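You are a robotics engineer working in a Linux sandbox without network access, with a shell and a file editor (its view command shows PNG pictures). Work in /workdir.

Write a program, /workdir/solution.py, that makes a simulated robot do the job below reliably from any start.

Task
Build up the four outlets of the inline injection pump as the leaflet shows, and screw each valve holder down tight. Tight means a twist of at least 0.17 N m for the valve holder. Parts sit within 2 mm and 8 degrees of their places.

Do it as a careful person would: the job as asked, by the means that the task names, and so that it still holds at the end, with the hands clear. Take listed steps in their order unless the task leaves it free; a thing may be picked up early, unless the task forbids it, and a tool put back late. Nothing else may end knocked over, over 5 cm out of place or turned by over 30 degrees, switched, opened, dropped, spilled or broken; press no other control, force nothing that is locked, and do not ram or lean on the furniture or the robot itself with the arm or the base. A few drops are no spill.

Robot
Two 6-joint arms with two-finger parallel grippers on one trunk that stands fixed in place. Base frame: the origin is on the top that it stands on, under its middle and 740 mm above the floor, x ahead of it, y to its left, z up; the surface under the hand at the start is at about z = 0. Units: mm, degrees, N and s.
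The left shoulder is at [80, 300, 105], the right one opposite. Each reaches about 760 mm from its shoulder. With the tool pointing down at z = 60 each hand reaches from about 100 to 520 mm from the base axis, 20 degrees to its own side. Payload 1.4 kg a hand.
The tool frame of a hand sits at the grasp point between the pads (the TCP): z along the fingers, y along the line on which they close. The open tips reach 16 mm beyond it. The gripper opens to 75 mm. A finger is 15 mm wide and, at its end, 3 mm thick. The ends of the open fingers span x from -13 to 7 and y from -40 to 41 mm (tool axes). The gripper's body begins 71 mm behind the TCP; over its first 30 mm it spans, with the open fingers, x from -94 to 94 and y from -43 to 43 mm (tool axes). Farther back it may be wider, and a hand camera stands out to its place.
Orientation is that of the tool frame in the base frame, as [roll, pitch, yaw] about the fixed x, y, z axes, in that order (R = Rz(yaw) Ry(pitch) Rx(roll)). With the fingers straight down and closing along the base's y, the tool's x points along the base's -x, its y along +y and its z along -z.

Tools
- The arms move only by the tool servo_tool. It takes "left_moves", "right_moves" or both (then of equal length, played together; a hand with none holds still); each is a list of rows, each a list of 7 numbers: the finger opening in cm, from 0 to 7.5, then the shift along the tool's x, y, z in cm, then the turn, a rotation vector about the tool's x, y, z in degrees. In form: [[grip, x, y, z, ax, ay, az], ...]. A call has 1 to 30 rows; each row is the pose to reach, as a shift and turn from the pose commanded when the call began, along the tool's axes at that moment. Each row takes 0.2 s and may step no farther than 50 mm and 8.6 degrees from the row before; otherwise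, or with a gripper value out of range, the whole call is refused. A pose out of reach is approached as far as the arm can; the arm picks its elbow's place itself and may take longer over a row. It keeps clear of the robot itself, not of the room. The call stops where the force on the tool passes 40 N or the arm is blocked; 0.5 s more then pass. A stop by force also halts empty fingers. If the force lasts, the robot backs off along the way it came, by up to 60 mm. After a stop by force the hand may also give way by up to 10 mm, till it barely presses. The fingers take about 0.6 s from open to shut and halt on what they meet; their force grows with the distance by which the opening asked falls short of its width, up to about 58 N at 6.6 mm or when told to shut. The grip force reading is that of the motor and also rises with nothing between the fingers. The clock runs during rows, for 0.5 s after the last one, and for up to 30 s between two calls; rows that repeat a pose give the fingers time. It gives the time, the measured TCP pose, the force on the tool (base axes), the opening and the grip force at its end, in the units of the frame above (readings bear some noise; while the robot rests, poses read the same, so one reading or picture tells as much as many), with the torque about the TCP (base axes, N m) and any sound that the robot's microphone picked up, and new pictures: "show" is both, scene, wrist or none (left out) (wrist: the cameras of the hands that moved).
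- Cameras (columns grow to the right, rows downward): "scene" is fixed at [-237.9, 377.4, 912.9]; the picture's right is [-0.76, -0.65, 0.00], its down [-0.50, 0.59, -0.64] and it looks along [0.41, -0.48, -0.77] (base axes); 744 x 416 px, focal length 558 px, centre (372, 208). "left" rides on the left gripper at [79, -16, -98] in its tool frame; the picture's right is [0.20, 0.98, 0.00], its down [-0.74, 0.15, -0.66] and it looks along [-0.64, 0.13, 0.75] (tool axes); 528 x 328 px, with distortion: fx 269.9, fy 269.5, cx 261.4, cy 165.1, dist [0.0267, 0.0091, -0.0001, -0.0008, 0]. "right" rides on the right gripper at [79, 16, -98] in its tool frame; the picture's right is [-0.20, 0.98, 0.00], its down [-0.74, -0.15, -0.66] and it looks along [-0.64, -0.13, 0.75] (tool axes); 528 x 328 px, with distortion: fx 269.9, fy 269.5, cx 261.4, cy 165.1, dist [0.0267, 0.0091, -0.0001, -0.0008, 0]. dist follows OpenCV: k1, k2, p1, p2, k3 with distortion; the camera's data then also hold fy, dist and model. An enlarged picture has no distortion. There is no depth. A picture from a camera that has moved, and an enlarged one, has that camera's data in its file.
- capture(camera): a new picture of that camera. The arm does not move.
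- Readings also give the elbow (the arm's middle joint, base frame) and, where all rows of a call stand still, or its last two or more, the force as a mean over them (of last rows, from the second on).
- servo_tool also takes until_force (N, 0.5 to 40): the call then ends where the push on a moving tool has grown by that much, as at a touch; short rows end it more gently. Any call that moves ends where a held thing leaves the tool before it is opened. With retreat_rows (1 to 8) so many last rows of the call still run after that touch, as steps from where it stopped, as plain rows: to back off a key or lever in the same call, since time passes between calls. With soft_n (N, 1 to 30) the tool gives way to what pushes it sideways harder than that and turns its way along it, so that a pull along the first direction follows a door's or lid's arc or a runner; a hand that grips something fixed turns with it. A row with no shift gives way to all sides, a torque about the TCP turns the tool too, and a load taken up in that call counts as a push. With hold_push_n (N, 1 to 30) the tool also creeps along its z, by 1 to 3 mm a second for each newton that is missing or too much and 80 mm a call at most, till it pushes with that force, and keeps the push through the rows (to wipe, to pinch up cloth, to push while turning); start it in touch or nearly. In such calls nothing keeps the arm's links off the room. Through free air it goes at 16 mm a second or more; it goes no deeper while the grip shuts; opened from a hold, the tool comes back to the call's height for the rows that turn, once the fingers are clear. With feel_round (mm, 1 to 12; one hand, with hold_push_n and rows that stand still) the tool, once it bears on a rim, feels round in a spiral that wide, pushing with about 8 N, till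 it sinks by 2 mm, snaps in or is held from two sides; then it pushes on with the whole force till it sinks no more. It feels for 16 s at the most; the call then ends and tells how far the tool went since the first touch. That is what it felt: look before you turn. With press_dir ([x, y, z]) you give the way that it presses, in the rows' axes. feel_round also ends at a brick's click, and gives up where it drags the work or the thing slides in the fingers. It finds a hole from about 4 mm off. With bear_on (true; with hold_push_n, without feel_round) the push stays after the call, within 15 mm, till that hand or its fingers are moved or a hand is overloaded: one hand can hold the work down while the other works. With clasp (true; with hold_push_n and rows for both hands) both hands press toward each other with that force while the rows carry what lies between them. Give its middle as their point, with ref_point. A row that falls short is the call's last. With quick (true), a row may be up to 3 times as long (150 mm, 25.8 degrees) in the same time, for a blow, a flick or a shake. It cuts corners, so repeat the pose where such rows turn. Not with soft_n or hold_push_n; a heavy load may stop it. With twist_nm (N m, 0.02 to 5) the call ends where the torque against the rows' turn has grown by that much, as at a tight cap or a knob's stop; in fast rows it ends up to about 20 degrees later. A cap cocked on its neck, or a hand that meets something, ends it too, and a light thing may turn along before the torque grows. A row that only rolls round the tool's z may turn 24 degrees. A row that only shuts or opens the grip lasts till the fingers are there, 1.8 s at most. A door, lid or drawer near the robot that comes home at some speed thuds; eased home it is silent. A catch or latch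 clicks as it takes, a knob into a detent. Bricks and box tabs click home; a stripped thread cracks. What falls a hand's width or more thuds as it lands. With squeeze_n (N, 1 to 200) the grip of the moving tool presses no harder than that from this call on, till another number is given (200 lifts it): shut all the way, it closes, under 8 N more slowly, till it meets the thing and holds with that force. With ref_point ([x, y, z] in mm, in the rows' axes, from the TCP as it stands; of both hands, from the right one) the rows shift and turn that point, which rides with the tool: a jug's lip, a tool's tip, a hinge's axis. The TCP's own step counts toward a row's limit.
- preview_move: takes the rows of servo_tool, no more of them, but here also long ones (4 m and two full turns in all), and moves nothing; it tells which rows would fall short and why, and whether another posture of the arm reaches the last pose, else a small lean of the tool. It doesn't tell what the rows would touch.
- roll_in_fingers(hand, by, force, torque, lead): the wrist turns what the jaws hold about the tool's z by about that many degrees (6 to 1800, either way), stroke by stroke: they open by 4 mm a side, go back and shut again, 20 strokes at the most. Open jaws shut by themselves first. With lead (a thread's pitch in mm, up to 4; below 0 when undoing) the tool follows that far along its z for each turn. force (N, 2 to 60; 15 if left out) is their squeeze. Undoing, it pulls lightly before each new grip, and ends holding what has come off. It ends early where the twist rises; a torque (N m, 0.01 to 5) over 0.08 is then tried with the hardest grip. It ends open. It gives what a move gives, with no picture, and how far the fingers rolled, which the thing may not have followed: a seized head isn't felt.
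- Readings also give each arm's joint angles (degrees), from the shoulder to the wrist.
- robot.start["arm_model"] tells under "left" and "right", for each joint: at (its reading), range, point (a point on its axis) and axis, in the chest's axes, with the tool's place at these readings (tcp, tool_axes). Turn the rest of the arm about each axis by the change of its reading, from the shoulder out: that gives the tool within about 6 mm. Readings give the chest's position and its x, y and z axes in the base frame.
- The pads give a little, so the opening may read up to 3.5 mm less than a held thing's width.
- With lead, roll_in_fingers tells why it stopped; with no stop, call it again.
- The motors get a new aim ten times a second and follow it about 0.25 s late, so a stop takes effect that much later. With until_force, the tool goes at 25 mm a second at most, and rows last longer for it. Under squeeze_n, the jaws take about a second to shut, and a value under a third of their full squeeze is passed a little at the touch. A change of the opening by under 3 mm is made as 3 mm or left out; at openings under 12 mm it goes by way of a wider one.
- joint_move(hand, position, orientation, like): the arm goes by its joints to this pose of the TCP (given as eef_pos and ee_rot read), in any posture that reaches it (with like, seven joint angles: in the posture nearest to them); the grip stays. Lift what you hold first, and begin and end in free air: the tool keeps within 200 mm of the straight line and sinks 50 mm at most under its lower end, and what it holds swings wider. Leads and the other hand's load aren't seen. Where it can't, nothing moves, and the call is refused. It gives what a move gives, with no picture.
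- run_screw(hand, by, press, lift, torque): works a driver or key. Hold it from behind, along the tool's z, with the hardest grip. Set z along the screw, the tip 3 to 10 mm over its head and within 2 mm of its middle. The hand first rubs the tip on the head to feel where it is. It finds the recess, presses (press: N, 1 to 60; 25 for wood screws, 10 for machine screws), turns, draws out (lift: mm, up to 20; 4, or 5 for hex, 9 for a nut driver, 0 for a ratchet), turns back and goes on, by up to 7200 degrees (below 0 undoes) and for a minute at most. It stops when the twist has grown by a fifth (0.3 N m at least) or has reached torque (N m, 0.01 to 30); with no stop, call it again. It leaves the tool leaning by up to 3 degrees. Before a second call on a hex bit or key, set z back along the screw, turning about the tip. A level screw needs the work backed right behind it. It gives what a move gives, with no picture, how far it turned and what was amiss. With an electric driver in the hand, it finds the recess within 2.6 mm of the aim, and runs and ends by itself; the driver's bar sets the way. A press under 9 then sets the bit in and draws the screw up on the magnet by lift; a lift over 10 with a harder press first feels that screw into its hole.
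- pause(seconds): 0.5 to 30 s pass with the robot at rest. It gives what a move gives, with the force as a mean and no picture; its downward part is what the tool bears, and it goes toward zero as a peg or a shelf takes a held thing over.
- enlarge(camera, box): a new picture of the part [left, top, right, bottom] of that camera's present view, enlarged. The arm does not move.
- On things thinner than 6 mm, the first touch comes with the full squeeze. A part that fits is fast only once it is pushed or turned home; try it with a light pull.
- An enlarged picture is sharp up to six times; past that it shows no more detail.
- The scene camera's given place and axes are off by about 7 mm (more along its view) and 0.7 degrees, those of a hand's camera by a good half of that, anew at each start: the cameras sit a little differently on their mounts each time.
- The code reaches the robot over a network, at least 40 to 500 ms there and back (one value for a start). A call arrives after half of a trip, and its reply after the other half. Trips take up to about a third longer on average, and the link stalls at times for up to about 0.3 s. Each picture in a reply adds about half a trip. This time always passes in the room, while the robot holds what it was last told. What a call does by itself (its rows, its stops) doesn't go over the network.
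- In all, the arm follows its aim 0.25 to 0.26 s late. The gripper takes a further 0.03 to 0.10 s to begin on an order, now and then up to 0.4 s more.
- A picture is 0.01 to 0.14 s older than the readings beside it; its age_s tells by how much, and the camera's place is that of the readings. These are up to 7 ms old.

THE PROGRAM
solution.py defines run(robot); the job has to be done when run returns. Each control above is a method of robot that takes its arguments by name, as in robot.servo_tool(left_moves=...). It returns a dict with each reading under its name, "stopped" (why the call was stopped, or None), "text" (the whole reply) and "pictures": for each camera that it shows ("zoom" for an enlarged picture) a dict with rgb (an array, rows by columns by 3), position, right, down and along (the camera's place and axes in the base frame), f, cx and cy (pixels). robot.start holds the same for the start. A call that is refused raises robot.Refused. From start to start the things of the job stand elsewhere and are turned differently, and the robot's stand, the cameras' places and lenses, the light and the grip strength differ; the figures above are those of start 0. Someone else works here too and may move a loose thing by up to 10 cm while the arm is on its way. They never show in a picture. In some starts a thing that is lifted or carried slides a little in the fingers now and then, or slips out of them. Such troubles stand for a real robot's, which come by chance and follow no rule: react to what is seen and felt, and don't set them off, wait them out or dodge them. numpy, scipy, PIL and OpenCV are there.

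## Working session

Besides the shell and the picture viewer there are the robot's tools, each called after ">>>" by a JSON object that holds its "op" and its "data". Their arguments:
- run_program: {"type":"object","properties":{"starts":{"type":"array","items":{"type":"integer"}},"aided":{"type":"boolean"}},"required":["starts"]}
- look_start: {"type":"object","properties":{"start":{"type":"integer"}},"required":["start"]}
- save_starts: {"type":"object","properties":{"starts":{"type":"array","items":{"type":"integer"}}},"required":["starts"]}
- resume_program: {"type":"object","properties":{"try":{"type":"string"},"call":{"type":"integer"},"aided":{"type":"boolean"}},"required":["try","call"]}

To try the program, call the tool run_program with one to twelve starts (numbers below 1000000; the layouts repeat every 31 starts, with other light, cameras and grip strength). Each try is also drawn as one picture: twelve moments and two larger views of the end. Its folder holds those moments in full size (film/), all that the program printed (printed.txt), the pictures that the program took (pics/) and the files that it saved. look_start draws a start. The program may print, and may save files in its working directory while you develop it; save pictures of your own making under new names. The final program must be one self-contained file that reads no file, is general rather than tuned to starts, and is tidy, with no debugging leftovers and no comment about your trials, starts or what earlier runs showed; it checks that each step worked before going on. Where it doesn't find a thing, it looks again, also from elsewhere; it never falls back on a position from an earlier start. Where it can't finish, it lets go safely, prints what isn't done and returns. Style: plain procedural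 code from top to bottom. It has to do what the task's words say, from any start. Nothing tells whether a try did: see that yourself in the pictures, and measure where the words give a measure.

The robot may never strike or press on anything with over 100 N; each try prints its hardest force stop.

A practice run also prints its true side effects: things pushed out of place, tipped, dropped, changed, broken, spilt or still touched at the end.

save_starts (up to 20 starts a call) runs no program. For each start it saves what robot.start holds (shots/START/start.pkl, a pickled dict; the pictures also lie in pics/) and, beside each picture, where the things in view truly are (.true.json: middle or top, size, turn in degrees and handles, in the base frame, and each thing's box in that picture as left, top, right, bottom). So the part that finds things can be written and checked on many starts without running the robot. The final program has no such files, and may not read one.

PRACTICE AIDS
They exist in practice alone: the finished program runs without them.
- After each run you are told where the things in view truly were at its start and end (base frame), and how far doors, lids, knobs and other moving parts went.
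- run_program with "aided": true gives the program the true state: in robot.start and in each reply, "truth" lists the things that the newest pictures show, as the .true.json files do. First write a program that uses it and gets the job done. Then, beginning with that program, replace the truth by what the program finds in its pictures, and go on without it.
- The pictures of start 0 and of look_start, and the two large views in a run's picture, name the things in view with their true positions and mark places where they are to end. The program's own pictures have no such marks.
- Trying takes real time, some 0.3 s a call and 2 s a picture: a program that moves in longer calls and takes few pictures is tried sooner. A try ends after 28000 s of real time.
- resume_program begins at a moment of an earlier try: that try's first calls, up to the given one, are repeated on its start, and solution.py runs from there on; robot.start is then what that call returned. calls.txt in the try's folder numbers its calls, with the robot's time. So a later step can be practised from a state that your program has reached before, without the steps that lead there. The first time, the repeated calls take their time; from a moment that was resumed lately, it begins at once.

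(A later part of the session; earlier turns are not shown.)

```bash
cd /workdir && cat src/a_geometry.py src/b_shapes.py src/c_vision.py
```

```text
"""Build up the four outlets of the inline injection pump.

The scene camera finds the pump, the parts board and the leaflets. The hand camera fits edge models of them to
calibrate the arm, and to line up each part with its bore. Units are mm, degrees and N.
"""
from types import SimpleNamespace

import cv2
import numpy as np
from numpy.linalg import inv, norm
from scipy.spatial import ConvexHull
from scipy.spatial.transform import Rotation

S = SimpleNamespace()


# ---------------------------------------------------------------- poses

def pose(position=(0, 0, 0), turn=(0, 0, 0)):
    """A 4x4 pose from a position and a rotation vector."""
    T = np.eye(4)
    T[:3, :3] = cv2.Rodrigues(np.radians(np.asarray(turn, float)))[0]
    T[:3, 3] = position
    return T


def flat(x, y, z=0.0, yaw=0.0):
    return pose((x, y, z), (0, 0, yaw))


def twist(v):
    return pose(v[:3], v[3:])


def untwist(T):
    return np.r_[T[:3, 3], Rotation.from_matrix(T[:3, :3]).as_rotvec(degrees=True)]


def apply(T, points):
    return np.asarray(points, float) @ T[:3, :3].T + T[:3, 3]


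def unit(v):
    return v / (norm(v, axis=-1, keepdims=True) + 1e-12)


def yaw_of(T):
    return np.degrees(np.arctan2(T[1, 0], T[0, 0]))


def lean_of(T):
    return np.degrees(np.arccos(np.clip(T[2, 2], -1, 1)))


def level(T, z):
    """The upright pose at height z that is nearest to T."""
    return flat(T[0, 3], T[1, 3], z, yaw_of(T))


def wrap(angle, period=360.0):
    return (angle + period / 2) % period - period / 2


def from_axes(x, y, z, position):
    u, _, v = np.linalg.svd(np.c_[x, y, z].astype(float))
    T = pose(position)
    T[:3, :3] = u @ v
    return T


# ---------------------------------------------------------------- shapes
# A shape has edges (rings, lines and rods, whose outline depends on the view) and convex solids that hide things.

def shape(edges, solids, marks=None, step=2.5):
    return SimpleNamespace(edges=edges, solids=solids, marks=marks or edges, step=step)


def hull(points):
    return np.unique(ConvexHull(np.asarray(points, float)).equations.round(5), axis=0)


def box(x0, x1, y0, y1, z0, z1):
    return hull([(x, y, z) for x in (x0, x1) for y in (y0, y1) for z in (z0, z1)])


def polygon(r, z, sides):
    return [(r * np.cos(a), r * np.sin(a), z) for a in np.arange(sides) * 2 * np.pi / sides]


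def post(r, z0, z1, sides=20):
    return hull(polygon(r, z0, sides) + polygon(r, z1, sides))


def ring(r, z, x=0.0, y=0.0):
    return [('ring', np.array([x, y, z], float), r)]


def line(a, b):
    return [('line', np.array(a, float), np.array(b, float))]


def rod(a, b, r, outward=None):
    return [('rod', np.array(a, float), np.array(b, float), r, outward)]


def side(r, z0, z1):
    return rod((0, 0, z0), (0, 0, z1), r)


def loop(points):
    return sum((line(a, b) for a, b in zip(points, points[1:] + points[:1])), [])


def rectangle(x0, x1, y0, y1, z):
    return loop([(x0, y0, z), (x1, y0, z), (x1, y1, z), (x0, y1, z)])


def rounded_block(x, y, z0, z1, r):
    """The top and upright edges of a block with rounded edges."""
    edges = []
    for s in (1, -1):
        edges += rod((r - x, s * (y - r), z1 - r), (x - r, s * (y - r), z1 - r), r, (0, s, 1))
        edges += rod((s * (x - r), r - y, z1 - r), (s * (x - r), y - r, z1 - r), r, (s, 0, 1))
        for t in (1, -1):
            edges += rod((s * (x - r), t * (y - r), z0), (s * (x - r), t * (y - r), z1 - r), r, (s, t, 0))
    return edges


def outline(edges, step, eye):
    """Points along the edges as seen from the eye, and the edges' directions there."""
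    points, ways = [], []
    for kind, a, b, *rest in edges:
        if kind == 'ring':
            n = max(10, int(2 * np.pi * b / step))
            c, s = np.cos((np.arange(n) + 0.5) * 2 * np.pi / n), np.sin((np.arange(n) + 0.5) * 2 * np.pi / n)
            points.append(a + b * np.c_[c, s, 0 * c])
            ways.append(np.c_[-s, c, 0 * c])
            continue
        n, way = max(2, int(norm(b - a) / step / 1.5)), unit(b - a)
        along = a + np.outer((np.arange(n) + 0.5) / n, b - a)
        shifts = [np.zeros(3)]
        if kind == 'rod':
            r, outward = rest
            toward = eye - a - way * (way @ (eye - a))
            c = min(0.999, r / norm(toward))
            normals = [c * unit(toward) + s * np.sqrt(1 - c * c) * np.cross(way, unit(toward)) for s in (1, -1)]
            shifts = [r * m for m in normals if outward is None or m @ outward > 1]
        for shift in shifts:
            points.append(along + shift)
            ways.append(np.tile(way, (n, 1)))
    return np.vstack(points), np.vstack(ways)


def hidden(points, eye, things):
    """Which points the things (pose, shape) hide from the eye."""
    out = np.zeros(len(points), bool)
    for T, form in things:
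        p, e = apply(inv(T), points), apply(inv(T), eye)
        hit = np.zeros(len(p), bool)
        for planes in form.solids:
            start = p @ planes[:, :3].T + planes[:, 3] + 0.06
            rate = (e - p) @ planes[:, :3].T
            t = -start / np.where(np.abs(rate) < 1e-9, 1e-9, rate)
            hit |= np.where(rate < 0, t, 0).max(1).clip(0) < np.where(rate >= 0, t, 1).min(1).clip(max=1)
        if form is PUMP:
            mouth = p + (e - p) * (-p[:, 2:] / (e[2] - p[:, 2:]))
            for u in BORES:
                hit &= ~((norm(p[:, :2] - (u, 0), axis=1) < 11.4) & (norm(mouth[:, :2] - (u, 0), axis=1) < 10.9))
        out |= hit
    return out


def fingers(width, margin):
    """The two fingers and the gripper's body in the tool frame, grown by a margin."""
    solids = [box(-60, 12, -70, 70, -92, -62)]
    for s in (1, -1):
        for sections in ([(15.5 + margin, -6, 3.0), (-5, -22, 6.6)], [(-5, -22, 6.6), (-66, -80, 30)]):
            solids.append(hull([(x, s * y, z) for z, back, thick in sections for x in (6.7 + margin, back - margin)
                                for y in (width / 2 - margin, width / 2 + thick + margin)]))
    return shape([], solids)


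# The pump's frame lies in its top face, x along the bores.
PUMP_TOP = 125.5
BORES = (-75.0, -25.0, 25.0, 75.0)
MOUTHS = sum((ring(11.45, 0, u) for u in BORES), [])
PUMP = shape(
    MOUTHS + sum((ring(16.5, 0.2, u) for u in BORES), []) + rounded_block(105, 24, -58, 0, 3)
    + rectangle(-119.5, 119.5, -54.7, 54.7, -113),
    [box(-104, 104, -23, 23, -110, -0.1), box(-104, 104, -32, 32, -113, -61), box(-89, 89, -27, 0, -60, -24),
     box(-149, -105, -36, 36, -113, -15), box(100, 142, -27, 27, -113, -61)],
    MOUTHS * 2 + rectangle(-104, 104, -23, 23, 0) + rectangle(-147, -108, -34, 34, -15)
    + line((-110, -55, -113), (110, -55, -113)))

# The parts' frames lie at their feet, z up.
BARREL = shape(ring(11, 47) + ring(4, 47) + ring(11, 38.5) + side(11, 39.5, 46) + side(8, 2, 36) + ring(8, 0),
               [post(11, 38.5, 47), post(8, 0, 38.5)], ring(11, 47) + ring(4, 47), 1.5)
VALVE = shape(ring(11, 4) + ring(7, 15) + side(7, 5, 14) + side(3, 16, 21) + ring(1.8, 22.4),
              [post(11, 2, 4), post(7, 4, 15), post(3, 15, 21)], ring(11, 4) + ring(7, 15), 1.5)
WASHER = shape(ring(11, 2) + ring(7.5, 2) + ring(11, 0), [], ring(11, 2) + ring(7.5, 2), 1.5)
WASHER.solids = [post(11, 0, 1.9)]
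SPRING = shape(ring(5.8, 18.5) + side(5.8, 1, 17) + ring(5.8, 1), [post(5.8, 1, 18.4)], ring(5.8, 18.5), 1.0)
HOLDER = shape(
    ring(6, 47) + ring(1.7, 47) + side(6, 37, 46) + loop(polygon(12.7, 36, 6)) + loop(polygon(12.7, 16, 6))
    + sum((line(a, a[:2] + (35,)) for a in polygon(12.7, 17, 6)), []) + side(11, 1, 9) + ring(11, 0),
    [post(6, 36, 47), post(12.7, 16, 36, 6), post(11, 0, 16)], ring(6, 47) + ring(11.8, 36) + ring(11, 0), 1.5)

# The board's frame lies on the table under its middle; the rows of parts follow each other along x.
COLUMNS = (-67.5, -22.5, 22.5, 67.5)
BOARD = shape(
    rectangle(-100, 100, -95, 95, 11.7) + rectangle(-95, -61, -90, 90, 44)
    + sum((rectangle(15, 45, v - 4, v + 4, 20) for v in COLUMNS), []),
    [box(-95, -61, -90, 90, 0, 44), box(-99, 99, -94, 94, 0, 11.5)],
    rectangle(-100, 100, -95, 95, 12) + rectangle(-95, -61, -90, 90, 44)
    + sum((ring(11, 59, -78, v) + ring(11, 16, -22, v) + ring(11, 20, 30, v) + ring(6, 26, 80, v) for v in COLUMNS), []))


MAST = shape([], [post(50, 0, 80), post(25, 0, 700)])
ARM_FOOT = shape([], [post(42, 0, 110), box(-40, 40, -100, 100, 0, 8)])


# ---------------------------------------------------------------- pictures

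def features(rgb, blur):
    """Brightness and two colour contrasts, scaled so that their edges count about alike."""
    im = cv2.GaussianBlur(rgb.astype('f4'), (0, 0), blur)
    log = np.log(im + 12)
    return np.dstack([np.sqrt(im.mean(2) + 10) / 5.5, 1.2 * (log[..., 0] - log[..., 2]),
                      2.5 * (log[..., 1] - log.mean(2))]).astype('f4')


def gradients(im):
    return cv2.Sobel(im, -1, 1, 0) / 8, cv2.Sobel(im, -1, 0, 1) / 8


def prepare(raw, camera=None):
    """A picture without distortion, with its gradients and its camera's pose."""
    rgb, f, centre = np.asarray(raw['rgb']), raw['f'], np.array([raw['cx'], raw['cy']]) - 0.5
    if 'dist' in raw:
        K = np.array([[f, 0, centre[0]], [0, raw['fy'], centre[1]], [0, 0, 1]])
        plain = np.array([[f, 0, centre[0]], [0, f, centre[1]], [0, 0, 1]])
        maps = cv2.initUndistortRectifyMap(K, np.array(raw['dist'], float), None, plain, rgb.shape[1::-1], cv2.CV_32FC1)
        rgb = cv2.remap(rgb, *maps, cv2.INTER_CUBIC, borderMode=cv2.BORDER_REPLICATE)
    if camera is None:
        camera = from_axes(raw['right'], raw['down'], raw['along'], raw['position'])
    im = features(rgb, 0.8)
    gx, gy = gradients(im)
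    return SimpleNamespace(rgb=rgb, im=im, gx=gx, gy=gy, f=f, centre=centre, camera=camera, cover=[])


def project(pic, points):
    p = apply(inv(pic.camera), points)
    return p[..., :2] / np.maximum(p[..., 2:], 1) * pic.f + pic.centre


def in_view(pic, points, margin=6):
    uv = project(pic, points)
    ahead = apply(inv(pic.camera), points)[..., 2] > 20
    return ahead & (uv > margin).all(-1) & (uv < np.array(pic.rgb.shape[1::-1]) - 1 - margin).all(-1)


def sample(im, uv):
    return cv2.remap(im, uv.astype('f4'), None, cv2.INTER_LINEAR)


def seen_edges(pic, things, others):
    """The things' edge points that the picture can show, with their pixels and their normals in the picture."""
    eye, points, ways = pic.camera[:3, 3], [], []
    for T, form in things:
        p, w = outline(form.edges, form.step, apply(inv(T), eye))
        points.append(apply(T, p))
        ways.append(w @ T[:3, :3].T)
    points, ways = np.vstack(points), np.vstack(ways)
    keep = in_view(pic, points)
    keep[keep] = ~hidden(points[keep], eye, things + others + pic.cover)
    return points[keep], ways[keep]


def normals_of(pic, points, ways):
    uv = project(pic, points)
    t = unit(project(pic, points + 0.1 * ways) - uv)
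    return uv, np.c_[t[:, 1], -t[:, 0]]


def contrast(pic, uv, normals):
    """The strength of edges across the normals at uv (points by places by 2)."""
    return norm(sample(pic.gx, uv) * normals[:, None, :1] + sample(pic.gy, uv) * normals[:, None, 1:], axis=2)


def nearest_edges(pic, uv, normals, reach):
    """How far along each normal the likeliest edge lies, and how clear it is."""
    steps = np.arange(-reach - 1, reach + 1.01, 0.5)
    places = uv[:, None] + normals[:, None] * steps[:, None]
    g = sum(contrast(pic, places + k * normals[:, None, ::-1] * (-1, 1), normals) for k in (-1.5, 0, 1.5)) / 3
    peaks = (g[:, 1:-1] >= g[:, :-2]) & (g[:, 1:-1] > g[:, 2:])
    merit = peaks * np.sqrt(g[:, 1:-1]) * np.exp(-0.5 * (steps[1:-1] / (0.7 * reach)) ** 2)
    i, j = np.arange(len(uv)), merit.argmax(1) + 1
    a, b, c = g[i, j - 1], g[i, j], g[i, j + 1]
    offset = steps[j] + np.clip(0.25 * (a - c) / np.minimum(a - 2 * b + c, -1e-9), -0.5, 0.5)
    return offset, (merit.max(1) > 0) * b * b / (b * b + 0.015 ** 2)


def support(pic, uv, normals):
    """From about 0 to 1 for each point: is there an edge that runs its way?"""
    across = contrast(pic, uv[:, None], normals)[:, 0] ** 2
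    along = contrast(pic, uv[:, None], normals[:, ::-1] * (-1, 1))[:, 0] ** 2
    return (across - along) / (across + along + 0.02 ** 2)


def fit(pics, things, others, pivot, sigma, reaches):
    """Move the things as one, about the pivot, till their edges lie on those in the pictures.

    sigma tells how far each of the six motions is to be expected; reaches are the search distances (mm), round by
    round. Gives the motion, what the pictures alone tell about it, and a score for the match.
    """
    prior, x = np.diag(1 / np.square(np.asarray(sigma, float))), np.zeros(6)
    motion, info, seen = np.eye(4), np.zeros((6, 6)), []
    for k, reach in enumerate(reaches):
        if k % 3 == 0:
            moved = [(motion @ T, form) for T, form in things]
            seen = [(pic, *seen_edges(pic, moved, others), inv(motion)) for pic in pics]
            seen = [entry for entry in seen if len(entry[1]) > 3]
        info, pull, frame = np.zeros((6, 6)), -prior @ x, motion @ pivot
        for pic, points, ways, back in seen:
            points = apply(motion @ back, points)
            uv, normals = normals_of(pic, points, ways)
            p = apply(inv(pic.camera), points)
            pixels = max(1.5, reach * pic.f / np.median(p[:, 2]))
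            offset, weight = nearest_edges(pic, uv, normals, pixels)
            weight = weight / (1 + (3 * offset / pixels) ** 2) / max(0.6, pixels / 3) ** 2
            g = np.c_[normals, -(normals * p[:, :2]).sum(1) / p[:, 2]] * pic.f / p[:, 2:] @ pic.camera[:3, :3].T
            J = np.c_[g @ frame[:3, :3], np.radians(np.cross(points - frame[:3, 3], g)) @ frame[:3, :3]]
            info += J.T @ (J * weight[:, None])
            pull += J.T @ (weight * offset)
        x += np.linalg.solve(info + prior, pull)
        motion = pivot @ twist(x) @ inv(pivot)
    marks = [support(pic, *normals_of(pic, apply(motion @ back, points), ways)) for pic, points, ways, back in seen]
    marks = np.concatenate(marks + [np.zeros(5)])
    return SimpleNamespace(motion=motion, x=x, info=info, score=marks.mean(), count=len(marks) - 5)


def grid(centre, half, cell, z):
    xs, ys = (centre[k] + np.arange(-round(half[k] / cell), round(half[k] / cell) + 1) * cell for k in (0, 1))
    return np.dstack(np.meshgrid(xs, ys) + (np.full((len(ys), len(xs)), z),))


def edge_field(pics, places, cell):
    """The direction of edges (as a doubled angle) over a level grid of places, as the pictures show it."""
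    total, count = 0, 0
    for pic in pics:
        pixels = cell * pic.f / norm(places.mean((0, 1)) - pic.camera[:3, 3])
        gx, gy = gradients(sample(cv2.GaussianBlur(pic.im, (0, 0), max(0.3, 0.4 * pixels)), project(pic, places)))
        field = np.dstack([(gx * gx - gy * gy).sum(2), 2 * (gx * gy).sum(2)])
        valid = cv2.erode(in_view(pic, places, 2).astype('u1'), None)[..., None]
        total = total + valid * field / ((gx * gx + gy * gy).sum(2, keepdims=True) + 0.03 ** 2)
        count = count + valid
    return cv2.GaussianBlur((total / np.maximum(count, 1)).astype('f4'), (0, 0), 0.6)


def sweep(pics, form, z, centre, half, cell, yaws, count=1):
    """The places (score, pose) where an upright thing at height z matches best, within half of the centre."""
    points, ways = outline(form.marks, cell, np.zeros(3))
    size = int(norm(points[:, :2], axis=1).max() / cell) + 2
    heights = np.unique(points[:, 2])
    fields = [edge_field(pics, grid(centre, np.add(half, size * cell), cell, z + h), cell) for h in heights]
    scores = []
    for yaw in yaws:
        p, w = apply(flat(0, 0, 0, yaw), points), apply(flat(0, 0, 0, yaw), ways)
        cells = np.round(p[:, :2] / cell).astype(int) + size
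        marks = np.c_[w[:, 1] ** 2 - w[:, 0] ** 2, -2 * w[:, 0] * w[:, 1]] / len(p)
        score = 0
        for h, field in zip(heights, fields):
            stamp, k = np.zeros((2 * size + 1, 2 * size + 1, 2), 'f4'), points[:, 2] == h
            np.add.at(stamp, (cells[k, 1], cells[k, 0]), marks[k])
            score = score + cv2.matchTemplate(field, stamp, cv2.TM_CCORR)
        scores.append(score)
    scores, found = np.array(scores), []
    best = scores.max(0)
    for _ in range(count):
        i, j = np.unravel_index(best.argmax(), best.shape)
        x, y = np.add(centre[:2], (np.array([j, i]) - (np.array(best.shape[::-1]) - 1) / 2) * cell)
        found.append((best[i, j], flat(x, y, z, yaws[scores[:, i, j].argmax()])))
        cv2.circle(best, (int(j), int(i)), int(12 / cell) + 1, -1, -1)
    return found
```

```bash
cd /workdir && cat src/d_arm.py src/e_moves.py
```

```text
# ---------------------------------------------------------------- the arm's model and its calibration
# The calibration holds six joint offsets, six joint compliances, a twist of the tool and the stand's height and lean.

JOINTS = [0, 1, 3, 4, 5, 6]
EXPECTED = np.r_[[2.5] * 6, 0.01, 0.5, 0.5, 0.8, 0.8, 0.01, 1, 0.5, 1, 0.4, 0.4, 0.4, 1.5, 0.3, 0.3]
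PLAY = np.diag(np.square([0.5, 0.5, 0.5, 0.15, 0.15, 0.15]))


def arm_of(hand):
    m, start = S.robot.start['arm_model'][hand], S.robot.start
    return SimpleNamespace(
        hand=hand, chest=from_axes(*start['chest axes'], start['chest position']), zero=np.array(m['at'])[JOINTS],
        axes=unit(np.array(m['axis'])[JOINTS]), points=np.array(m['point'])[JOINTS],
        limits=np.array(m['range'])[JOINTS].T, tool=from_axes(*m['tool_axes'], m['tcp']))


def chain(arm, q):
    """The tool's pose at joint angles q, the joints' points, and the tool's motion for a degree of each joint."""
    T, axes, points = arm.chest, [], []
    for axis, point, angle in zip(arm.axes, arm.points, q - arm.zero):
        axes.append(T[:3, :3] @ axis)
        points.append(apply(T, point))
        step = pose(turn=axis * angle)
        step[:3, 3] = point - step[:3, :3] @ point
        T = T @ step
    T = T @ arm.tool
    axes, points = np.array(axes), np.array(points)
    return T, points, np.c_[np.radians(np.cross(axes, T[:3, 3] - points)) @ T[:3, :3], axes @ T[:3, :3]].T


def adjoint(T):
    R = T[:3, :3]
    return np.block([[R, np.radians(np.cross(T[:3, 3], R.T).T)], [0 * R, R]])


def true_chain(q):
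    """As chain, for where the calibrated working arm truly is; also how that depends on the calibration."""
    T, p, J = chain(S.arm, q)
    axes = J[3:].T @ T[:3, :3].T
    masses = np.array([0, 1.3, 1.0, 0.45, 0.4, 0.7])
    centres = np.vstack([(p[:4] + p[1:5]) / 2, p[5], apply(T, (-43, 0, -90))])
    moment = np.cumsum((masses[:, None] * centres)[::-1], 0)[::-1] - np.cumsum(masses[::-1])[::-1, None] * p
    load = (np.cross(moment, (0, 0, -9.81e-3)) * axes).sum(1)
    T, p, J = chain(S.arm, q + S.cal[:6] + S.cal[6:12] * load)
    T = pose((0, 0, S.cal[18]), (*S.cal[19:21], 0)) @ T @ twist(S.cal[12:18])
    return T, p, J, np.c_[J, J * load, np.eye(6), adjoint(inv(T))[:, 2:5]]


def tool_at(q):
    return S.fix @ true_chain(q)[0]


def solve(model, goal, q, limits):
    """Joint angles near q at which the model's tool is at the goal, or None."""
    for _ in range(25):
        T, _, J = model(q)[:3]
        error = untwist(inv(T) @ goal)
        if norm(error) < 0.01:
            return q
        step = np.linalg.solve(J.T @ J + 1e-4 * np.eye(6), J.T @ error)
        new = np.clip(q + step * min(1, 30 / np.abs(step).max()), *limits)
        if norm(new - q) < 1e-4:
            break
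        q = new
    return None


def joints_for(goal, q=None, margin=1.0):
    """Joint angles that put the working tool truly at the goal, or None."""
    goal = inv(S.fix) @ goal
    if q is None:
        heading = bearing(goal[:3, 3])
        q = np.r_[heading, 15, 80, 60, 90, np.clip(wrap(heading - yaw_of(goal) + 180), -110, 110)]
    return solve(true_chain, goal, q, S.arm.limits + [[margin], [-margin]])


def bearing(point):
    x, y, _ = point - apply(S.arm.chest, S.arm.points[0])
    return np.degrees(np.arctan2(y, x))


def calibrate():
    """Fit the calibration and the poses of pump and board to all sightings of them."""
    n = len(EXPECTED)
    anchors = list({id(s.anchor): s.anchor for s in S.sightings}.values())
    for _ in range(4):
        H = np.diag(1 / np.square(np.r_[EXPECTED, np.tile([50, 50, 0.7, 20], len(anchors))]))
        pull = -H @ np.r_[S.cal, np.ravel([(0, 0, a.pose[2, 3] - a.height, 0) for a in anchors])]
        for s in S.sightings:
            T, _, _, by_cal = true_chain(s.q)
            k = n + 4 * [a is s.anchor for a in anchors].index(True)
            J = np.zeros((6, len(H)))
            J[:, :n], J[:, k:k + 4] = by_cal, -adjoint(inv(s.tool))[:, (0, 1, 2, 5)]
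            error = untwist(inv(T) @ s.anchor.pose @ s.tool)
            W = s.weight / (1 + error @ s.weight @ error / 40)
            H += J.T @ W @ J
            pull += J.T @ W @ error
        x = np.linalg.solve(H, pull)
        S.cal = S.cal + x[:n]
        for a, d in zip(anchors, x[n:].reshape(-1, 4)):
            a.pose = a.pose @ flat(*d)
    S.fix = np.eye(4)


# ---------------------------------------------------------------- moves

def reading(hand):
    T = pose(S.reply[hand + '_eef_pos'])
    T[:3, :3] = Rotation.from_euler('xyz', S.reply[hand + '_ee_rot'], degrees=True).as_matrix()
    return T


def read_joints(arm):
    """The joint angles, made finer by the reading of the tool's pose."""
    q = np.array(S.reply[arm.hand + '_joint angles'])[JOINTS]
    fine = solve(lambda a: chain(arm, a), reading(arm.hand), q, np.array([q - 3, q + 3]))
    return q if fine is None else fine


def note(reply):
    S.reply = reply
    S.q = read_joints(S.arm)
    S.width = reply[S.arm.hand + '_width']
    return reply


def tool():
    return tool_at(S.q)


def between(waypoints, mm, degrees, arm=None):
    """Joint angles along the waypoints, in steps no longer than given."""
    steps = []
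    for a, b in zip(waypoints, waypoints[1:]):
        poses = [chain(arm or S.arm, q)[0] for q in np.linspace(a, b, 5)]
        size = [untwist(inv(A) @ B) for A, B in zip(poses, poses[1:])]
        n = int(4 * max(max(norm(d[:3]) / mm, norm(d[3:]) / degrees) for d in size)) + 1
        steps += list(np.linspace(a, b, n + 1)[1:])
    return steps


def play(steps, opening=None, arm=None, **options):
    """Run through the joint angles, a row each. Gives why it stopped short, if it did."""
    arm = arm or S.arm
    if opening is not None:
        S.opening[arm.hand] = opening
    for k in range(0, len(steps), 30):
        origin = inv(chain(arm, read_joints(arm) if k == 0 else steps[k - 1])[0])
        rows = [[S.opening[arm.hand] / 10, *untwist(origin @ chain(arm, q)[0]) / (10, 10, 10, 1, 1, 1)]
                for q in steps[k:k + 30]]
        last = {key: value for key, value in options.items() if key != 'show' or k + 30 >= len(steps)}
        if note(S.robot.servo_tool(**{arm.hand + '_moves': np.array(rows).tolist()}, **last))['stopped']:
            break
    return S.reply['stopped']


def grip(opening, **options):
    return play([S.q] * 3, opening, **options)


def straight(goal, mm=8.0, q=None):
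    """Joint angles along the straight line to the goal, as far as the arm reaches."""
    q = S.q if q is None else q
    start, steps = tool_at(q), []
    d = untwist(inv(start) @ goal)
    for share in np.linspace(0, 1, int(max(norm(d[:3]) / mm, norm(d[3:]) / 5)) + 2)[1:]:
        q = joints_for(start @ twist(d * share), q, 0.0)
        if q is None:
            break
        steps.append(q)
    return steps


def shifted(T, dz):
    return pose((0, 0, dz)) @ T


def leaned(T, angle):
    """The pose with the fingers turned outward, away from the arm's base, about their tips."""
    tips, heading = apply(T, (0, 0, 16)), np.radians(bearing(T[:3, 3]))
    return pose(tips, angle * np.array([np.sin(heading), -np.cos(heading), 0])) @ pose(-tips) @ T


def within_reach(T, q=None):
    """Joint angles for the pose, leaned as little as need be, or None."""
    for angle in range(0, 46, 3):
        found = joints_for(leaned(T, angle), q, 3.0)
        if found is not None:
            return found
    return None


# ---------------------------------------------------------------- keeping clear

def hand_points(width):
    """Points over the hand, in the tool frame."""
    points = []
    for z in (15.7, 11, 5, -2, -10, -20, -31, -43, -56, -66):
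        back = np.interp(-z, (-16, 4, 28, 43, 56), (-6, -21, -42, -64, -95))
        for y in (width / 2, width / 2 + np.interp(-z, (-16, 5, 66), (3, 6.6, 30))):
            points += [(x, s * y, z) for x in np.linspace(back, 7, 4 + int(-back / 12)) for s in (1, -1)]
    points += [(x, y, z) for x in np.linspace(-95, 8, 6) for y in (-43, -15, 15, 43) for z in (-68, -92)]
    points += [np.add(p, (-43, 0, 0)) for z in (-120, -155, -190) for p in polygon(32, z, 6)]
    points += [S.camera[:3, 3] + (3, 0, -12) + s * 18 * axis for axis in np.eye(3) for s in (1, -1)]
    return np.array(points, float)


def obstacles(spare=None):
    """All that the hand keeps clear of. Behind the work, where the leaflets lean, it does not go at all."""
    back = max(apply(S.board.pose, [(u, v, 0) for u in (-100, 100) for v in (-95, 95)])[:, 0].max(),
               S.pump.pose[0, 3] + 90)
    wall = hull([(back + d + 0.55 * z, y, z) for d in (0, 300) for y in (-900, 900) for z in (0, 270)])
    room = shape([], [box(-900, 900, -1200, 1200, -50, 0), wall])
    things = [(np.eye(4), room), (flat(0, 0), MAST), (S.pump.pose, PUMP), (S.board.pose, BOARD)]
    things += [(flat(*apply(arm.chest, arm.points[0])[:2]), ARM_FOOT) for arm in (S.arm, S.other)]
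    return things + [(p.pose, p.kind.form) for p in S.parts if p is not spare and p is not S.held]


def distances(points, things):
    best = np.full(len(points), 1e3)
    for T, form in things:
        p = apply(inv(T), points)
        for planes in form.solids:
            best = np.minimum(best, (p @ planes[:, :3].T + planes[:, 3]).max(1))
    return best


def clearance(q, points, things, least):
    """The hand's room at q, as a multiple of what it should have: least at the fingertips, more behind them."""
    T, joints = true_chain(q)[:2]
    p = apply(S.fix @ T, points)
    upper = joints[2] - joints[1]
    along = np.clip((p - joints[1]) @ upper / (upper @ upper), 0, 1)
    room = np.minimum(distances(p, things), norm(p - joints[1] - np.outer(along, upper), axis=1) - 36)
    return (room / (least + 0.08 * np.clip(16 - points[:, 2], 0, 80))).min()


def travel(goal, opening=None, **options):
    """Go to the joint angles by the lowest free way: up, across and down."""
    points = hand_points(max(S.width, opening or 0))
    if S.held:
        points = np.vstack([points, apply(S.in_hand, polygon(11, 0, 8) + polygon(11, S.held.kind.height, 8))])
    things, ends, best = obstacles(), [S.q, goal], None
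    for height in (0, 70, 100, 130, 160, 185, 205, 225, 245, 265):
        tops = [q if tool_at(q)[2, 3] >= height else within_reach(shifted(tool_at(q), height - tool_at(q)[2, 3]), q)
                for q in ends]
        if any(q is None for q in tops):
            continue
        way = [S.q, *tops, goal]
        inner = [q for q in between(way, 14, 8) if min(norm(tool_at(q)[:3, 3] - tool_at(e)[:3, 3]) for e in ends) > 12]
        room = min([clearance(q, points, things, 9) for q in inner] + [1])
        if best is None or room > best[0] + 0.05:
            best = (room, way)
        if room >= 1:
            break
    if best[0] < 0.25:
        return 'no free way'
    way = [q for k, q in enumerate(best[1]) if k == 0 or norm(q - best[1][k - 1]) > 1e-6]
    steps = sum((between([a, b], 30, 7) + [b] for a, b in zip(way, way[1:])), [])
    return play(steps + [goal], opening, **options)


def settle(goal, opening=None, **options):
    """Go to a goal nearby and rock the joints about it ever less, so that friction leaves them on it."""
    q = joints_for(goal, S.q, 0.0)
    if q is None:
        return 'out of reach'
    rocking = [q + share * (-1) ** k * np.array([0.5, 0.4, -0.8, 0.6, 0.8, 0.8]) for k, share in enumerate((1, 0.8, 0.6, 0.4, 0.2))]
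    return play(straight(goal, 6)[:-1] + rocking + [q], opening, **options)
```

```bash
cd /workdir && cat src/f_looks.py src/g_survey.py src/h_pick.py dev/x1.py dev/rec.py dl.py
```

```text
# ---------------------------------------------------------------- looking with the hand camera

def hand_picture(raw, q, width):
    pic = prepare(raw, tool_at(q) @ S.camera)
    pic.q, pic.width = q, width
    return aim(pic)


def aim(pic):
    """Set the picture's camera, and the fingers in front of it, by the present calibration."""
    T = tool_at(pic.q)
    pic.camera, pic.cover = T @ S.camera, [(T, fingers(pic.width, 1.0))]
    return pic


def pictures(point=None, zoom=3.0):
    """The hand camera's present picture, and an enlarged one round the point."""
    hand = S.arm.hand
    raw = S.reply['pictures'].get(hand) or S.robot.capture(camera=hand)['pictures'][hand]
    pics = [hand_picture(raw, S.q, S.width)]
    if point is not None:
        size = np.array(pics[0].rgb.shape[1::-1])
        middle = np.clip(project(pics[0], point), size / zoom / 2, size - size / zoom / 2)
        corners = np.r_[middle - size / zoom / 2, middle + size / zoom / 2]
        pics.append(hand_picture(S.robot.enlarge(camera=hand, box=corners.tolist())['pictures']['zoom'], S.q, S.width))
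    return pics


def find_fingers(pics):
    """Set where the camera is on the hand, by the fingers' outline in pictures with the same opening."""
    edges = []
    for s in (1, -1):
        y = pics[0].width / 2 + 0.07
        edges += line((5.5, s * y, 15.5), (-5, s * y, 15.5)) + line((-6.5, s * y, 14.3), (-21, s * y, -5.3))
        edges += line((6.43, s * (y + 3.26), 12.5), (6.69, s * (y + 5.87), -2.5))
        edges += line((6.2, s * (y + 0.4), 15.6), (6.5, s * (y + 2.2), 15.9)) * 2
    form = shape(edges, [], step=0.8)
    mean = SimpleNamespace(**vars(pics[0]))
    mean.im = np.percentile([features(pic.rgb, 0.7) for pic in pics], 70, axis=0).astype('f4') * np.float32([1, 0, 0])
    mean.gx, mean.gy = gradients(mean.im)
    mean.camera, mean.cover = S.camera, []
    points, ways = outline(edges, 1.5, np.zeros(3))
    normals = normals_of(mean, points, ways)[1]
    shifts = np.stack(np.meshgrid(*[np.arange(-10, 10.1, 1.0)] * 3), -1).reshape(-1, 3)
    g = contrast(mean, project(mean, points[:, None] + shifts), normals)
    start = pose(shifts[(g / (g + 0.05)).mean(0).argmax()])
    found = fit([mean], [(start, form)], [], start, (3, 3, 3, 0.2, 0.2, 0.2), (1.5, 1, 1, 0.7, 0.7, 0.7))
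    S.camera = inv(found.motion @ start) @ S.camera
    return found.score


def belongs(part, anchor):
    return part.anchor is anchor and part is not S.held


def held_thing():
    return [(tool() @ S.in_hand, S.held.kind.form)] if S.held else []


def locate(pics, anchor, wide=0.0):
    """Correct the tool's pose by the pump or the board in the pictures, searching as wide as given. Gives the fit."""
    things = [(anchor.pose, anchor.form)]
    if anchor is S.board:
        things += [(p.pose, p.kind.form) for p in S.parts if belongs(p, anchor)]
    others = [(p.pose, p.kind.form) for p in S.parts if p is not S.held and not (anchor is S.board is p.anchor)]
    others += [(a.pose, a.form) for a in (S.pump, S.board) if a is not anchor] + held_thing()
    T, start = tool_at(pics[0].q), np.eye(4)
    if wide:
        yaws = yaw_of(anchor.pose) + np.arange(-9, 9.1, 1.5)
        spot = sweep(pics[:1], anchor.form, anchor.pose[2, 3], anchor.pose[:2, 3], (wide, wide), 2, yaws)[0][1]
        start = spot @ inv(anchor.pose)
    things = [(start @ P, form) for P, form in things]
    if wide:
        found = fit(pics, things, others, start @ T, (8, 8, 8, 3, 3, 3), (5, 4, 4, 3, 3, 2, 2, 1.5, 1, 0.7, 0.7))
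    else:
        found = fit(pics, things, others, T, (1.5, 1.5, 1.5, 0.15, 0.15, 0.15), (3, 2, 1.5, 1, 0.7, 0.4))
    found.good = found.score > 0.35 and found.count > 60
    if found.good:
        S.fix = inv(found.motion @ start) @ S.fix
        spread = inv(found.info + np.eye(6) * 1e-2) * 2 + PLAY
        found.sighting = SimpleNamespace(q=pics[0].q, anchor=anchor, weight=inv(spread),
                                         tool=inv(anchor.pose) @ tool_at(pics[0].q))
        for pic in pics:
            aim(pic)
    return found


# ---------------------------------------------------------------- finding the work

def kind(name, form, height, row, foot, width, tips, seat, gates, release):
    """row, foot: its place on the board. width, tips: where it is gripped. The rest are heights of its foot over the
    pump: when seated, where it may catch on the way, and when it is let go."""
    return SimpleNamespace(**locals())


KINDS = [kind('pump barrel', BARREL, 47, -78, 12, 22, 38, -60, (0, -21.5), -37),
         kind('delivery valve', VALVE, 22.4, -22, 12, 14, 7, -13, (0,), -6),
         kind('copper washer', WASHER, 2, 30, 20, 22, -0.3, -9, (9.5, 2), 0.3),
         kind('valve spring', SPRING, 19, 80, 12, 11.5, 8, 2, (9.5,), 2.5),
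         kind('valve holder', HOLDER, 47, None, 0, 22, 22, -7, (21, 2), -1)]
SQUEEZE = 35
FLIP = pose(turn=(0, 180, 0))


def scene_pictures():
    """The scene camera's view, in four enlarged pieces."""
    h, w = S.robot.start['pictures']['scene']['rgb'].shape[:2]
    boxes = [[x * w, y * h, (x + 0.53) * w, (y + 0.53) * h] for x in (0, 0.47) for y in (0, 0.47)]
    return [prepare(S.robot.enlarge(camera='scene', box=b)['pictures']['zoom']) for b in boxes]


def spot_in_scene(pics, anchor):
    """Set the pump's or the board's rough pose from the scene camera. Gives how well it matched."""
    foot = apply(S.arm.chest, S.arm.points[0])
    score, T = sweep(pics, anchor.form, anchor.height, foot + (240, 0, 0), (250, 520), 3, np.arange(0, 360, 4.0))[0]
    found = fit(pics, [(T, anchor.form)], [], T, (5, 5, 0.1, 0.5, 0.5, 3), (5, 4, 3))
    anchor.pose = level(found.motion @ T, anchor.height)
    return score


def lay_out_board():
    for p in S.parts:
        if p.anchor is S.board:
            p.pose = S.board.pose @ p.place
        elif p.anchor is S.pump:
            p.pose = S.pump.pose @ p.place


def viewpoint(point, turn, lean, height):
    """Joint angles from which the hand camera sees the point well, clear of everything, or None."""
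    points, things = hand_points(75), obstacles()
    for rise in range(0, 121, 15):
        back = 10 + (height + rise) * (0.3 + lean / 60)
        T = flat(*point[:2], point[2] + height + rise, bearing(point) + turn) @ pose((-back, 0, 0)) @ FLIP
        q = within_reach(leaned(T, lean))
        if q is not None and clearance(q, points, things, 25) >= 1:
            return q
    return None


def views_of(point, height, ways):
    pics = []
    for turn, lean in ways:
        q = viewpoint(point, turn, lean, height)
        if q is not None and not travel(q, 75, show='wrist'):
            pics += pictures()
    return pics


def survey():
    """Find the pump and the board, and calibrate the arm and its camera on them."""
    pics = scene_pictures()
    for anchor in (S.pump, S.board):
        spot_in_scene(pics, anchor)
    lay_out_board()
    play(between([S.q, within_reach(pose((-100, 0, 50)) @ tool(), S.q)], 25, 6))
    ways = [(-55, 0), (0, 18), (0, 0), (55, 5)]
    seen = [(S.board, pic) for pic in views_of(S.board.pose[:3, 3] + (0, 0, 20), 100, ways)]
    seen += [(S.pump, pic) for pic in views_of(S.pump.pose[:3, 3], 60, ways)]
    find_fingers([pic for _, pic in seen])
    for wide in (45, 12):
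        S.sightings = []
        for anchor, pic in seen:
            S.fix = np.eye(4)
            found = locate([aim(pic)], anchor, wide)
            if found.good:
                S.sightings.append(found.sighting)
        calibrate()
        lay_out_board()
    return all(any(s.anchor is a for s in S.sightings) for a in (S.pump, S.board))


def begin(robot):
    S.robot, S.cal, S.fix, S.held, S.sightings = robot, np.zeros(len(EXPECTED)), np.eye(4), None, []
    S.arm, S.other, S.opening = arm_of('right'), arm_of('left'), {'left': 75, 'right': 75}
    note(robot.start)
    raw = robot.start['pictures']['right']
    S.camera = inv(reading('right')) @ from_axes(raw['right'], raw['down'], raw['along'], raw['position'])
    S.pump = SimpleNamespace(form=PUMP, height=PUMP_TOP, pose=None)
    S.board = SimpleNamespace(form=BOARD, height=0.0, pose=None)
    S.parts = [SimpleNamespace(kind=k, anchor=S.board, place=flat(k.row, v, k.foot), pose=None)
               for k in KINDS[:4] for v in COLUMNS]


# ---------------------------------------------------------------- picking and placing

def grasp(k, tilt):
    """The tool's pose in the frame of a part that it holds, with the fingers tilted about their closing line."""
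    return pose((0, 0, k.tips), (0, -tilt, 0)) @ FLIP @ pose((-0.3, 0, -15.5))


def bore(i, z=0.0, yaw=0.0):
    return S.pump.pose @ flat(BORES[i], 0, z, yaw)


def best_yaw(place, hold, yaws, rises, opening, things, liking):
    """The cost and the best of the yaws at which the hand can hold a part at the place and at the rises above it."""
    points, best = hand_points(opening), (np.inf, None)
    for yaw in yaws:
        T, q, room = place @ flat(0, 0, 0, yaw) @ hold, None, 2.0
        if abs(wrap(bearing(T[:3, 3]) - yaw_of(T) + 180)) > 120:
            continue
        for rise in rises:
            q = joints_for(shifted(T, rise), q, 3.0)
            room = -1 if q is None else min(room, clearance(q, points, things, 0.8))
            if room < 0.7:
                break
        else:
            best = min(best, (10 / room ** 2 + (q[5] / 100) ** 2 + liking(yaw), yaw))
    return best


def plan(part, i):
    """The tilt of the fingers and the yaws for taking the part and for setting it into bore i, or None."""
    k, things, best = part.kind, obstacles(part), (np.inf, None)
    on_ridge = k.form is WASHER and part.anchor is S.board
    yaws = np.arange(0, 360, 60.0 if k.form is HOLDER else 10.0)
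    if on_ridge:
        yaws = [a for a in yaws if abs(wrap(a, 180)) <= 30]
    for tilt in (0, 4, 8, 12, 16, 20, 25, 30, 36):
        if best[0] < 5 + tilt / 3:
            break
        hold = grasp(k, tilt)
        lift = 36 if k.form is BARREL else 15
        take = best_yaw(part.pose, hold, yaws, (1, lift), k.width + 12, things, lambda a: 0)
        if take[1] is not None:
            put = best_yaw(bore(i), hold, np.arange(0, 360, 10.0), (2 + tilt / 6 + k.release, k.gates[0] + 7), k.width + 8,
                           things, lambda a: (wrap(a - 90) / 60) ** 2)
            best = min(best, (take[0] + put[0] + tilt / 3, (tilt, take[1], put[1])), key=lambda b: b[0])
    return best[1]


def others_than(part):
    return [(p.pose, p.kind.form) for p in S.parts if p is not part and p is not S.held] + [
        (a.pose, a.form) for a in (S.pump, S.board)]


def refit(pics, part, sigma, reaches):
    """Fit a part that is not held to the pictures."""
    found = fit(pics, [(part.pose, part.kind.form)], others_than(part), part.pose, sigma, reaches)
    found.pose = found.motion @ part.pose
    return found


def fit_held(pics, sigma, reaches):
    T = tool()
    found = fit(pics, held_thing(), others_than(S.held), T @ S.in_hand @ flat(0, 0, S.held.kind.tips + 2), sigma, reaches)
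    found.in_hand = inv(T) @ found.motion @ T @ S.in_hand
    return found


def pick(part, tilt, yaw):
    k, hold = part.kind, grasp(part.kind, tilt)
    over = k.height - k.tips + 10
    travel(within_reach(shifted(part.pose @ flat(0, 0, 0, yaw) @ hold, over)), k.width + 12, show='wrist')
    pics = pictures()
    found = locate(pics, part.anchor)
    S.sightings.append(found.sighting)
    for n in range(4):
        goal = part.pose @ flat(0, 0, 0, yaw) @ hold
        if n == 0:
            play(straight(shifted(goal, 5)))
        settle(goal, show='wrist')
        pics = pictures(part.pose[:3, 3] + (0, 0, k.tips))
        locate(pics, part.anchor)
        part.pose = refit(pics, part, (1, 1, 0.05, 0.05, 0.05, 0.01), (2, 1.5, 1, 0.6, 0.4)).pose
        error = untwist(inv(goal) @ tool())
        print('  pick error', error.round(2))
        if norm(error[:2]) < 0.8 and abs(error[2]) < (0.3 if k.form is WASHER else 0.7):
            break
    grip(0, squeeze_n=SQUEEZE, show='wrist')
    pics = pictures(part.pose[:3, 3] + (0, 0, k.tips))
    locate(pics, part.anchor)
    found = refit(pics, part, (1, 1, 0.05, 0.3, 0.3, 0.01), (2, 1.5, 1, 0.6, 0.4))
    S.held, S.in_hand = part, inv(tool()) @ found.pose @ flat(0, 0, 0, yaw)
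    print('  in hand', untwist(hold @ S.in_hand).round(2), S.width, S.reply['right_grip_force'])
    play(straight(shifted(tool(), 36 if k.form is BARREL else 15)))
    S.fix = np.eye(4)


def lower(i,b):
    k=S.held.kind
    def look(z):
        pics=pictures(bore(i,max(z,0)+k.tips*.4)[:3,3],2.6);f=locate(pics,S.pump);h=fit_held(pics,(1,.3,.5,.5,1,.01),(2,1.5,1,.6))
        e=untwist(inv(bore(i,z,b))@tool()@S.in_hand)
        print('  %d z %.1f err'%(_N[0],z),e.round(1),'held',h.x.round(1),round(h.score,2),round(f.score,2),S.reply['right_force'],S.width);return e
    at=lambda z:bore(i,z,b)@inv(S.in_hand)
    for g in k.gates:
        settle(at(g+2.5),show='wrist');look(g+2.5)
        z=max(g-4,k.release)
        for n in range(5):
            play(straight(at(g+1.5),4)+straight(at(z),1.5,joints_for(at(g+1.5),S.q,0))+[joints_for(at(z),S.q,0)],show='wrist')
            if S.width<k.width-4: return False
            if look(z)[2]<1.2: break
            play(straight(shifted(tool(),g+2.5-z)))
    if z>k.release: play(straight(at(k.release),3),show='wrist');look(k.release)
    return True
def stage(k):
    for i in range(4):
      for attempt in range(2):
        part=[p for p in S.parts if p.kind is k and p.anchor is S.board][0]
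        tilt,a,b=plan(part,i);print(k.name,i,tilt,a,b,_N)
        pick(part,tilt,a)
        if S.width>k.width-2: travel(within_reach(bore(i,k.gates[0]+7,b)@inv(S.in_hand)),show='wrist')
        ok=S.width>k.width-2
        if ok: locate(pictures(),S.pump);ok=lower(i,b)
        if ok: break
        print('LOST',_N);S.held=None;grip(k.width+12,squeeze_n=200)
        if tool()[2,3]>120: part.anchor=S.pump;part.place=flat(BORES[i],0,k.seat);lay_out_board();break
      if ok:
        grip(k.width+7,squeeze_n=200)
        S.held=None;part.anchor=S.pump;part.place=flat(BORES[i],0,k.seat)
        calibrate();lay_out_board()
        play(straight(shifted(tool(),k.height-k.tips+12 if k.form is SPRING else 15)))
        travel(within_reach(bore(i,38,b)@pose((35,0,0))@FLIP),show='wrist');pics=pictures(bore(i)[:3,3],4);locate(pics,S.pump)
        f=refit(pics,part,(.5,.5,2,1,1,.01),(3,2,1,.6));print('  seated',_N,f.x.round(1),round(f.score,2),f.count)
def run(robot):
    begin(robot)
    print(survey(),S.cal.round(2),untwist(S.pump.pose).round(1),untwist(S.board.pose).round(1))
    for n,k in enumerate(KINDS[:4]):
        stage(k);_save(str(n))

# ======== practice-only recording wrapper
import pickle as _pk, time as _tm, traceback as _tb, os as _os
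_LOG=[];_N=[0]
def _pack(r):
    d=dict(r);d['pictures']={c:{**{k:v for k,v in p.items() if k!='rgb'},'png':cv2.imencode('.png',np.asarray(p['rgb']),[16,1])[1]} for c,p in r.get('pictures',{}).items()};return d
class _Rec:
    def __init__(s,r): s.r=r;s.start=r.start;s.Refused=r.Refused;_LOG.append(('start',{},_pack(r.start)))
    def __getattr__(s,n):
        f=getattr(s.r,n)
        def g(**k):
            try: r=f(**k)
            except s.Refused as e: _LOG.append((n,k,str(e)));print('REFUSED',n,e);raise
            _LOG.append((n,k,_pack(r)));_N[0]+=1
            if r.get('stopped'): print('   [%d stopped: %s]'%(_N[0],r['stopped']))
            return r
        return g
_run=run
def run(robot):
    t=_tm.time()
    try: _run(_Rec(robot))
    except Exception: print(_tb.format_exc())
    print('calls',_N[0],'pics',sum(len(r['pictures']) for _,_,r in _LOG if isinstance(r,dict)),'real s',round(_tm.time()-t),'cpu',round(_tm.process_time()))
    _pk.dump(_LOG,open('log.pkl','wb'))
class _P(_pk.Pickler):
    def persistent_id(s,o):
        if o is getattr(S,'robot',None): return 'robot'
        if isinstance(o,SimpleNamespace):
            for n in('PUMP','BOARD','BARREL','VALVE','WASHER','SPRING','HOLDER'):
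                if o is globals()[n]: return n
            for i,k in enumerate(KINDS):
                if o is k: return 'K%d'%i
class _U(_pk.Unpickler):
    def persistent_load(s,n): return None if n=='robot' else KINDS[int(n[1])] if n[0]=='K' else globals()[n]
def _save(name):
    _P(open('ck_%s.pkl'%name,'wb')).dump({**vars(S),'reply':None,'_n':_N[0]});print('CHECKPOINT',name,_N[0])
def _restore(robot,run,name):
    import glob
    d=_U(open(glob.glob('/workdir/runs/%s*/ck_%s.pkl'%(run,name))[0],'rb')).load();vars(S).update(d);S.robot=robot;note(robot.start)
import pickle,glob,time,sys
exec(''.join(open(f).read() for f in sorted(glob.glob('/workdir/src/[a-y]_*.py'))))
from mont import mont
np.set_printoptions(linewidth=200,suppress=True)
def load(run):
    L=pickle.load(open(glob.glob('/workdir/runs/%s*/log.pkl'%run)[0],'rb'))
    for n,k,r in L:
        if isinstance(r,dict):
            for p in r['pictures'].values(): p['rgb']=cv2.imdecode(p['png'],1)
    return L
def draw(pic,things,others=[],s=2,im=None,col=(255,0,255)):
    if im is None: im=cv2.resize(pic.rgb,None,fx=s,fy=s,interpolation=cv2.INTER_CUBIC)
    p,w=seen_edges(pic,things,others)
    for u in (project(pic,p)+.5)*s-.5: cv2.circle(im,(int(u[0]*16),int(u[1]*16)),12,col,-1,cv2.LINE_AA,4)
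    return im
def sheet(L,calls,out='/tmp/m1.png',cols=3,scale=1):
    ims=[]
    for c in calls:
        for p in L[c][2]['pictures'].values():
            im=p['rgb'].copy();cv2.putText(im,str(c),(4,14),0,.5,(255,0,255),2);ims.append(im)
    mont(ims,out,cols,scale)
def track(L,show=None):
    begin(SimpleNamespace(start=L[0][2]));C=reading('right');out=[]
    for i,(n,k,r) in enumerate(L):
        if n!='servo_tool' or isinstance(r,str) or 'right_moves' not in k: continue
        q0=S.q;note(r);rows=np.array(k['right_moves']);path=[C@twist(x[1:]*(10,10,10,1,1,1)) for x in rows];C=path[-1]
        if r['stopped']: C=reading('right')
        qs=[];q=q0
        for P in path:
            z=solve(lambda a:chain(S.arm,a),P,q,S.arm.limits+[[-20],[20]]);q=q if z is None else z;qs.append(q)
        out.append((i,q0,np.array(qs),S.q))
        if show and i in show: print(i,len(rows),r['clock'],reading('right')[:3,3],'e',(reading('right')[:3,3]-C[:3,3]).round(1),'dq',(S.q-qs[-1]).round(2),'last',(qs[-1]-qs[max(-len(qs),-6)]).round(2),r['right_force'],r['right_width'],r['right_grip_force'],(r['stopped'] or '')[:40])
    return out
```

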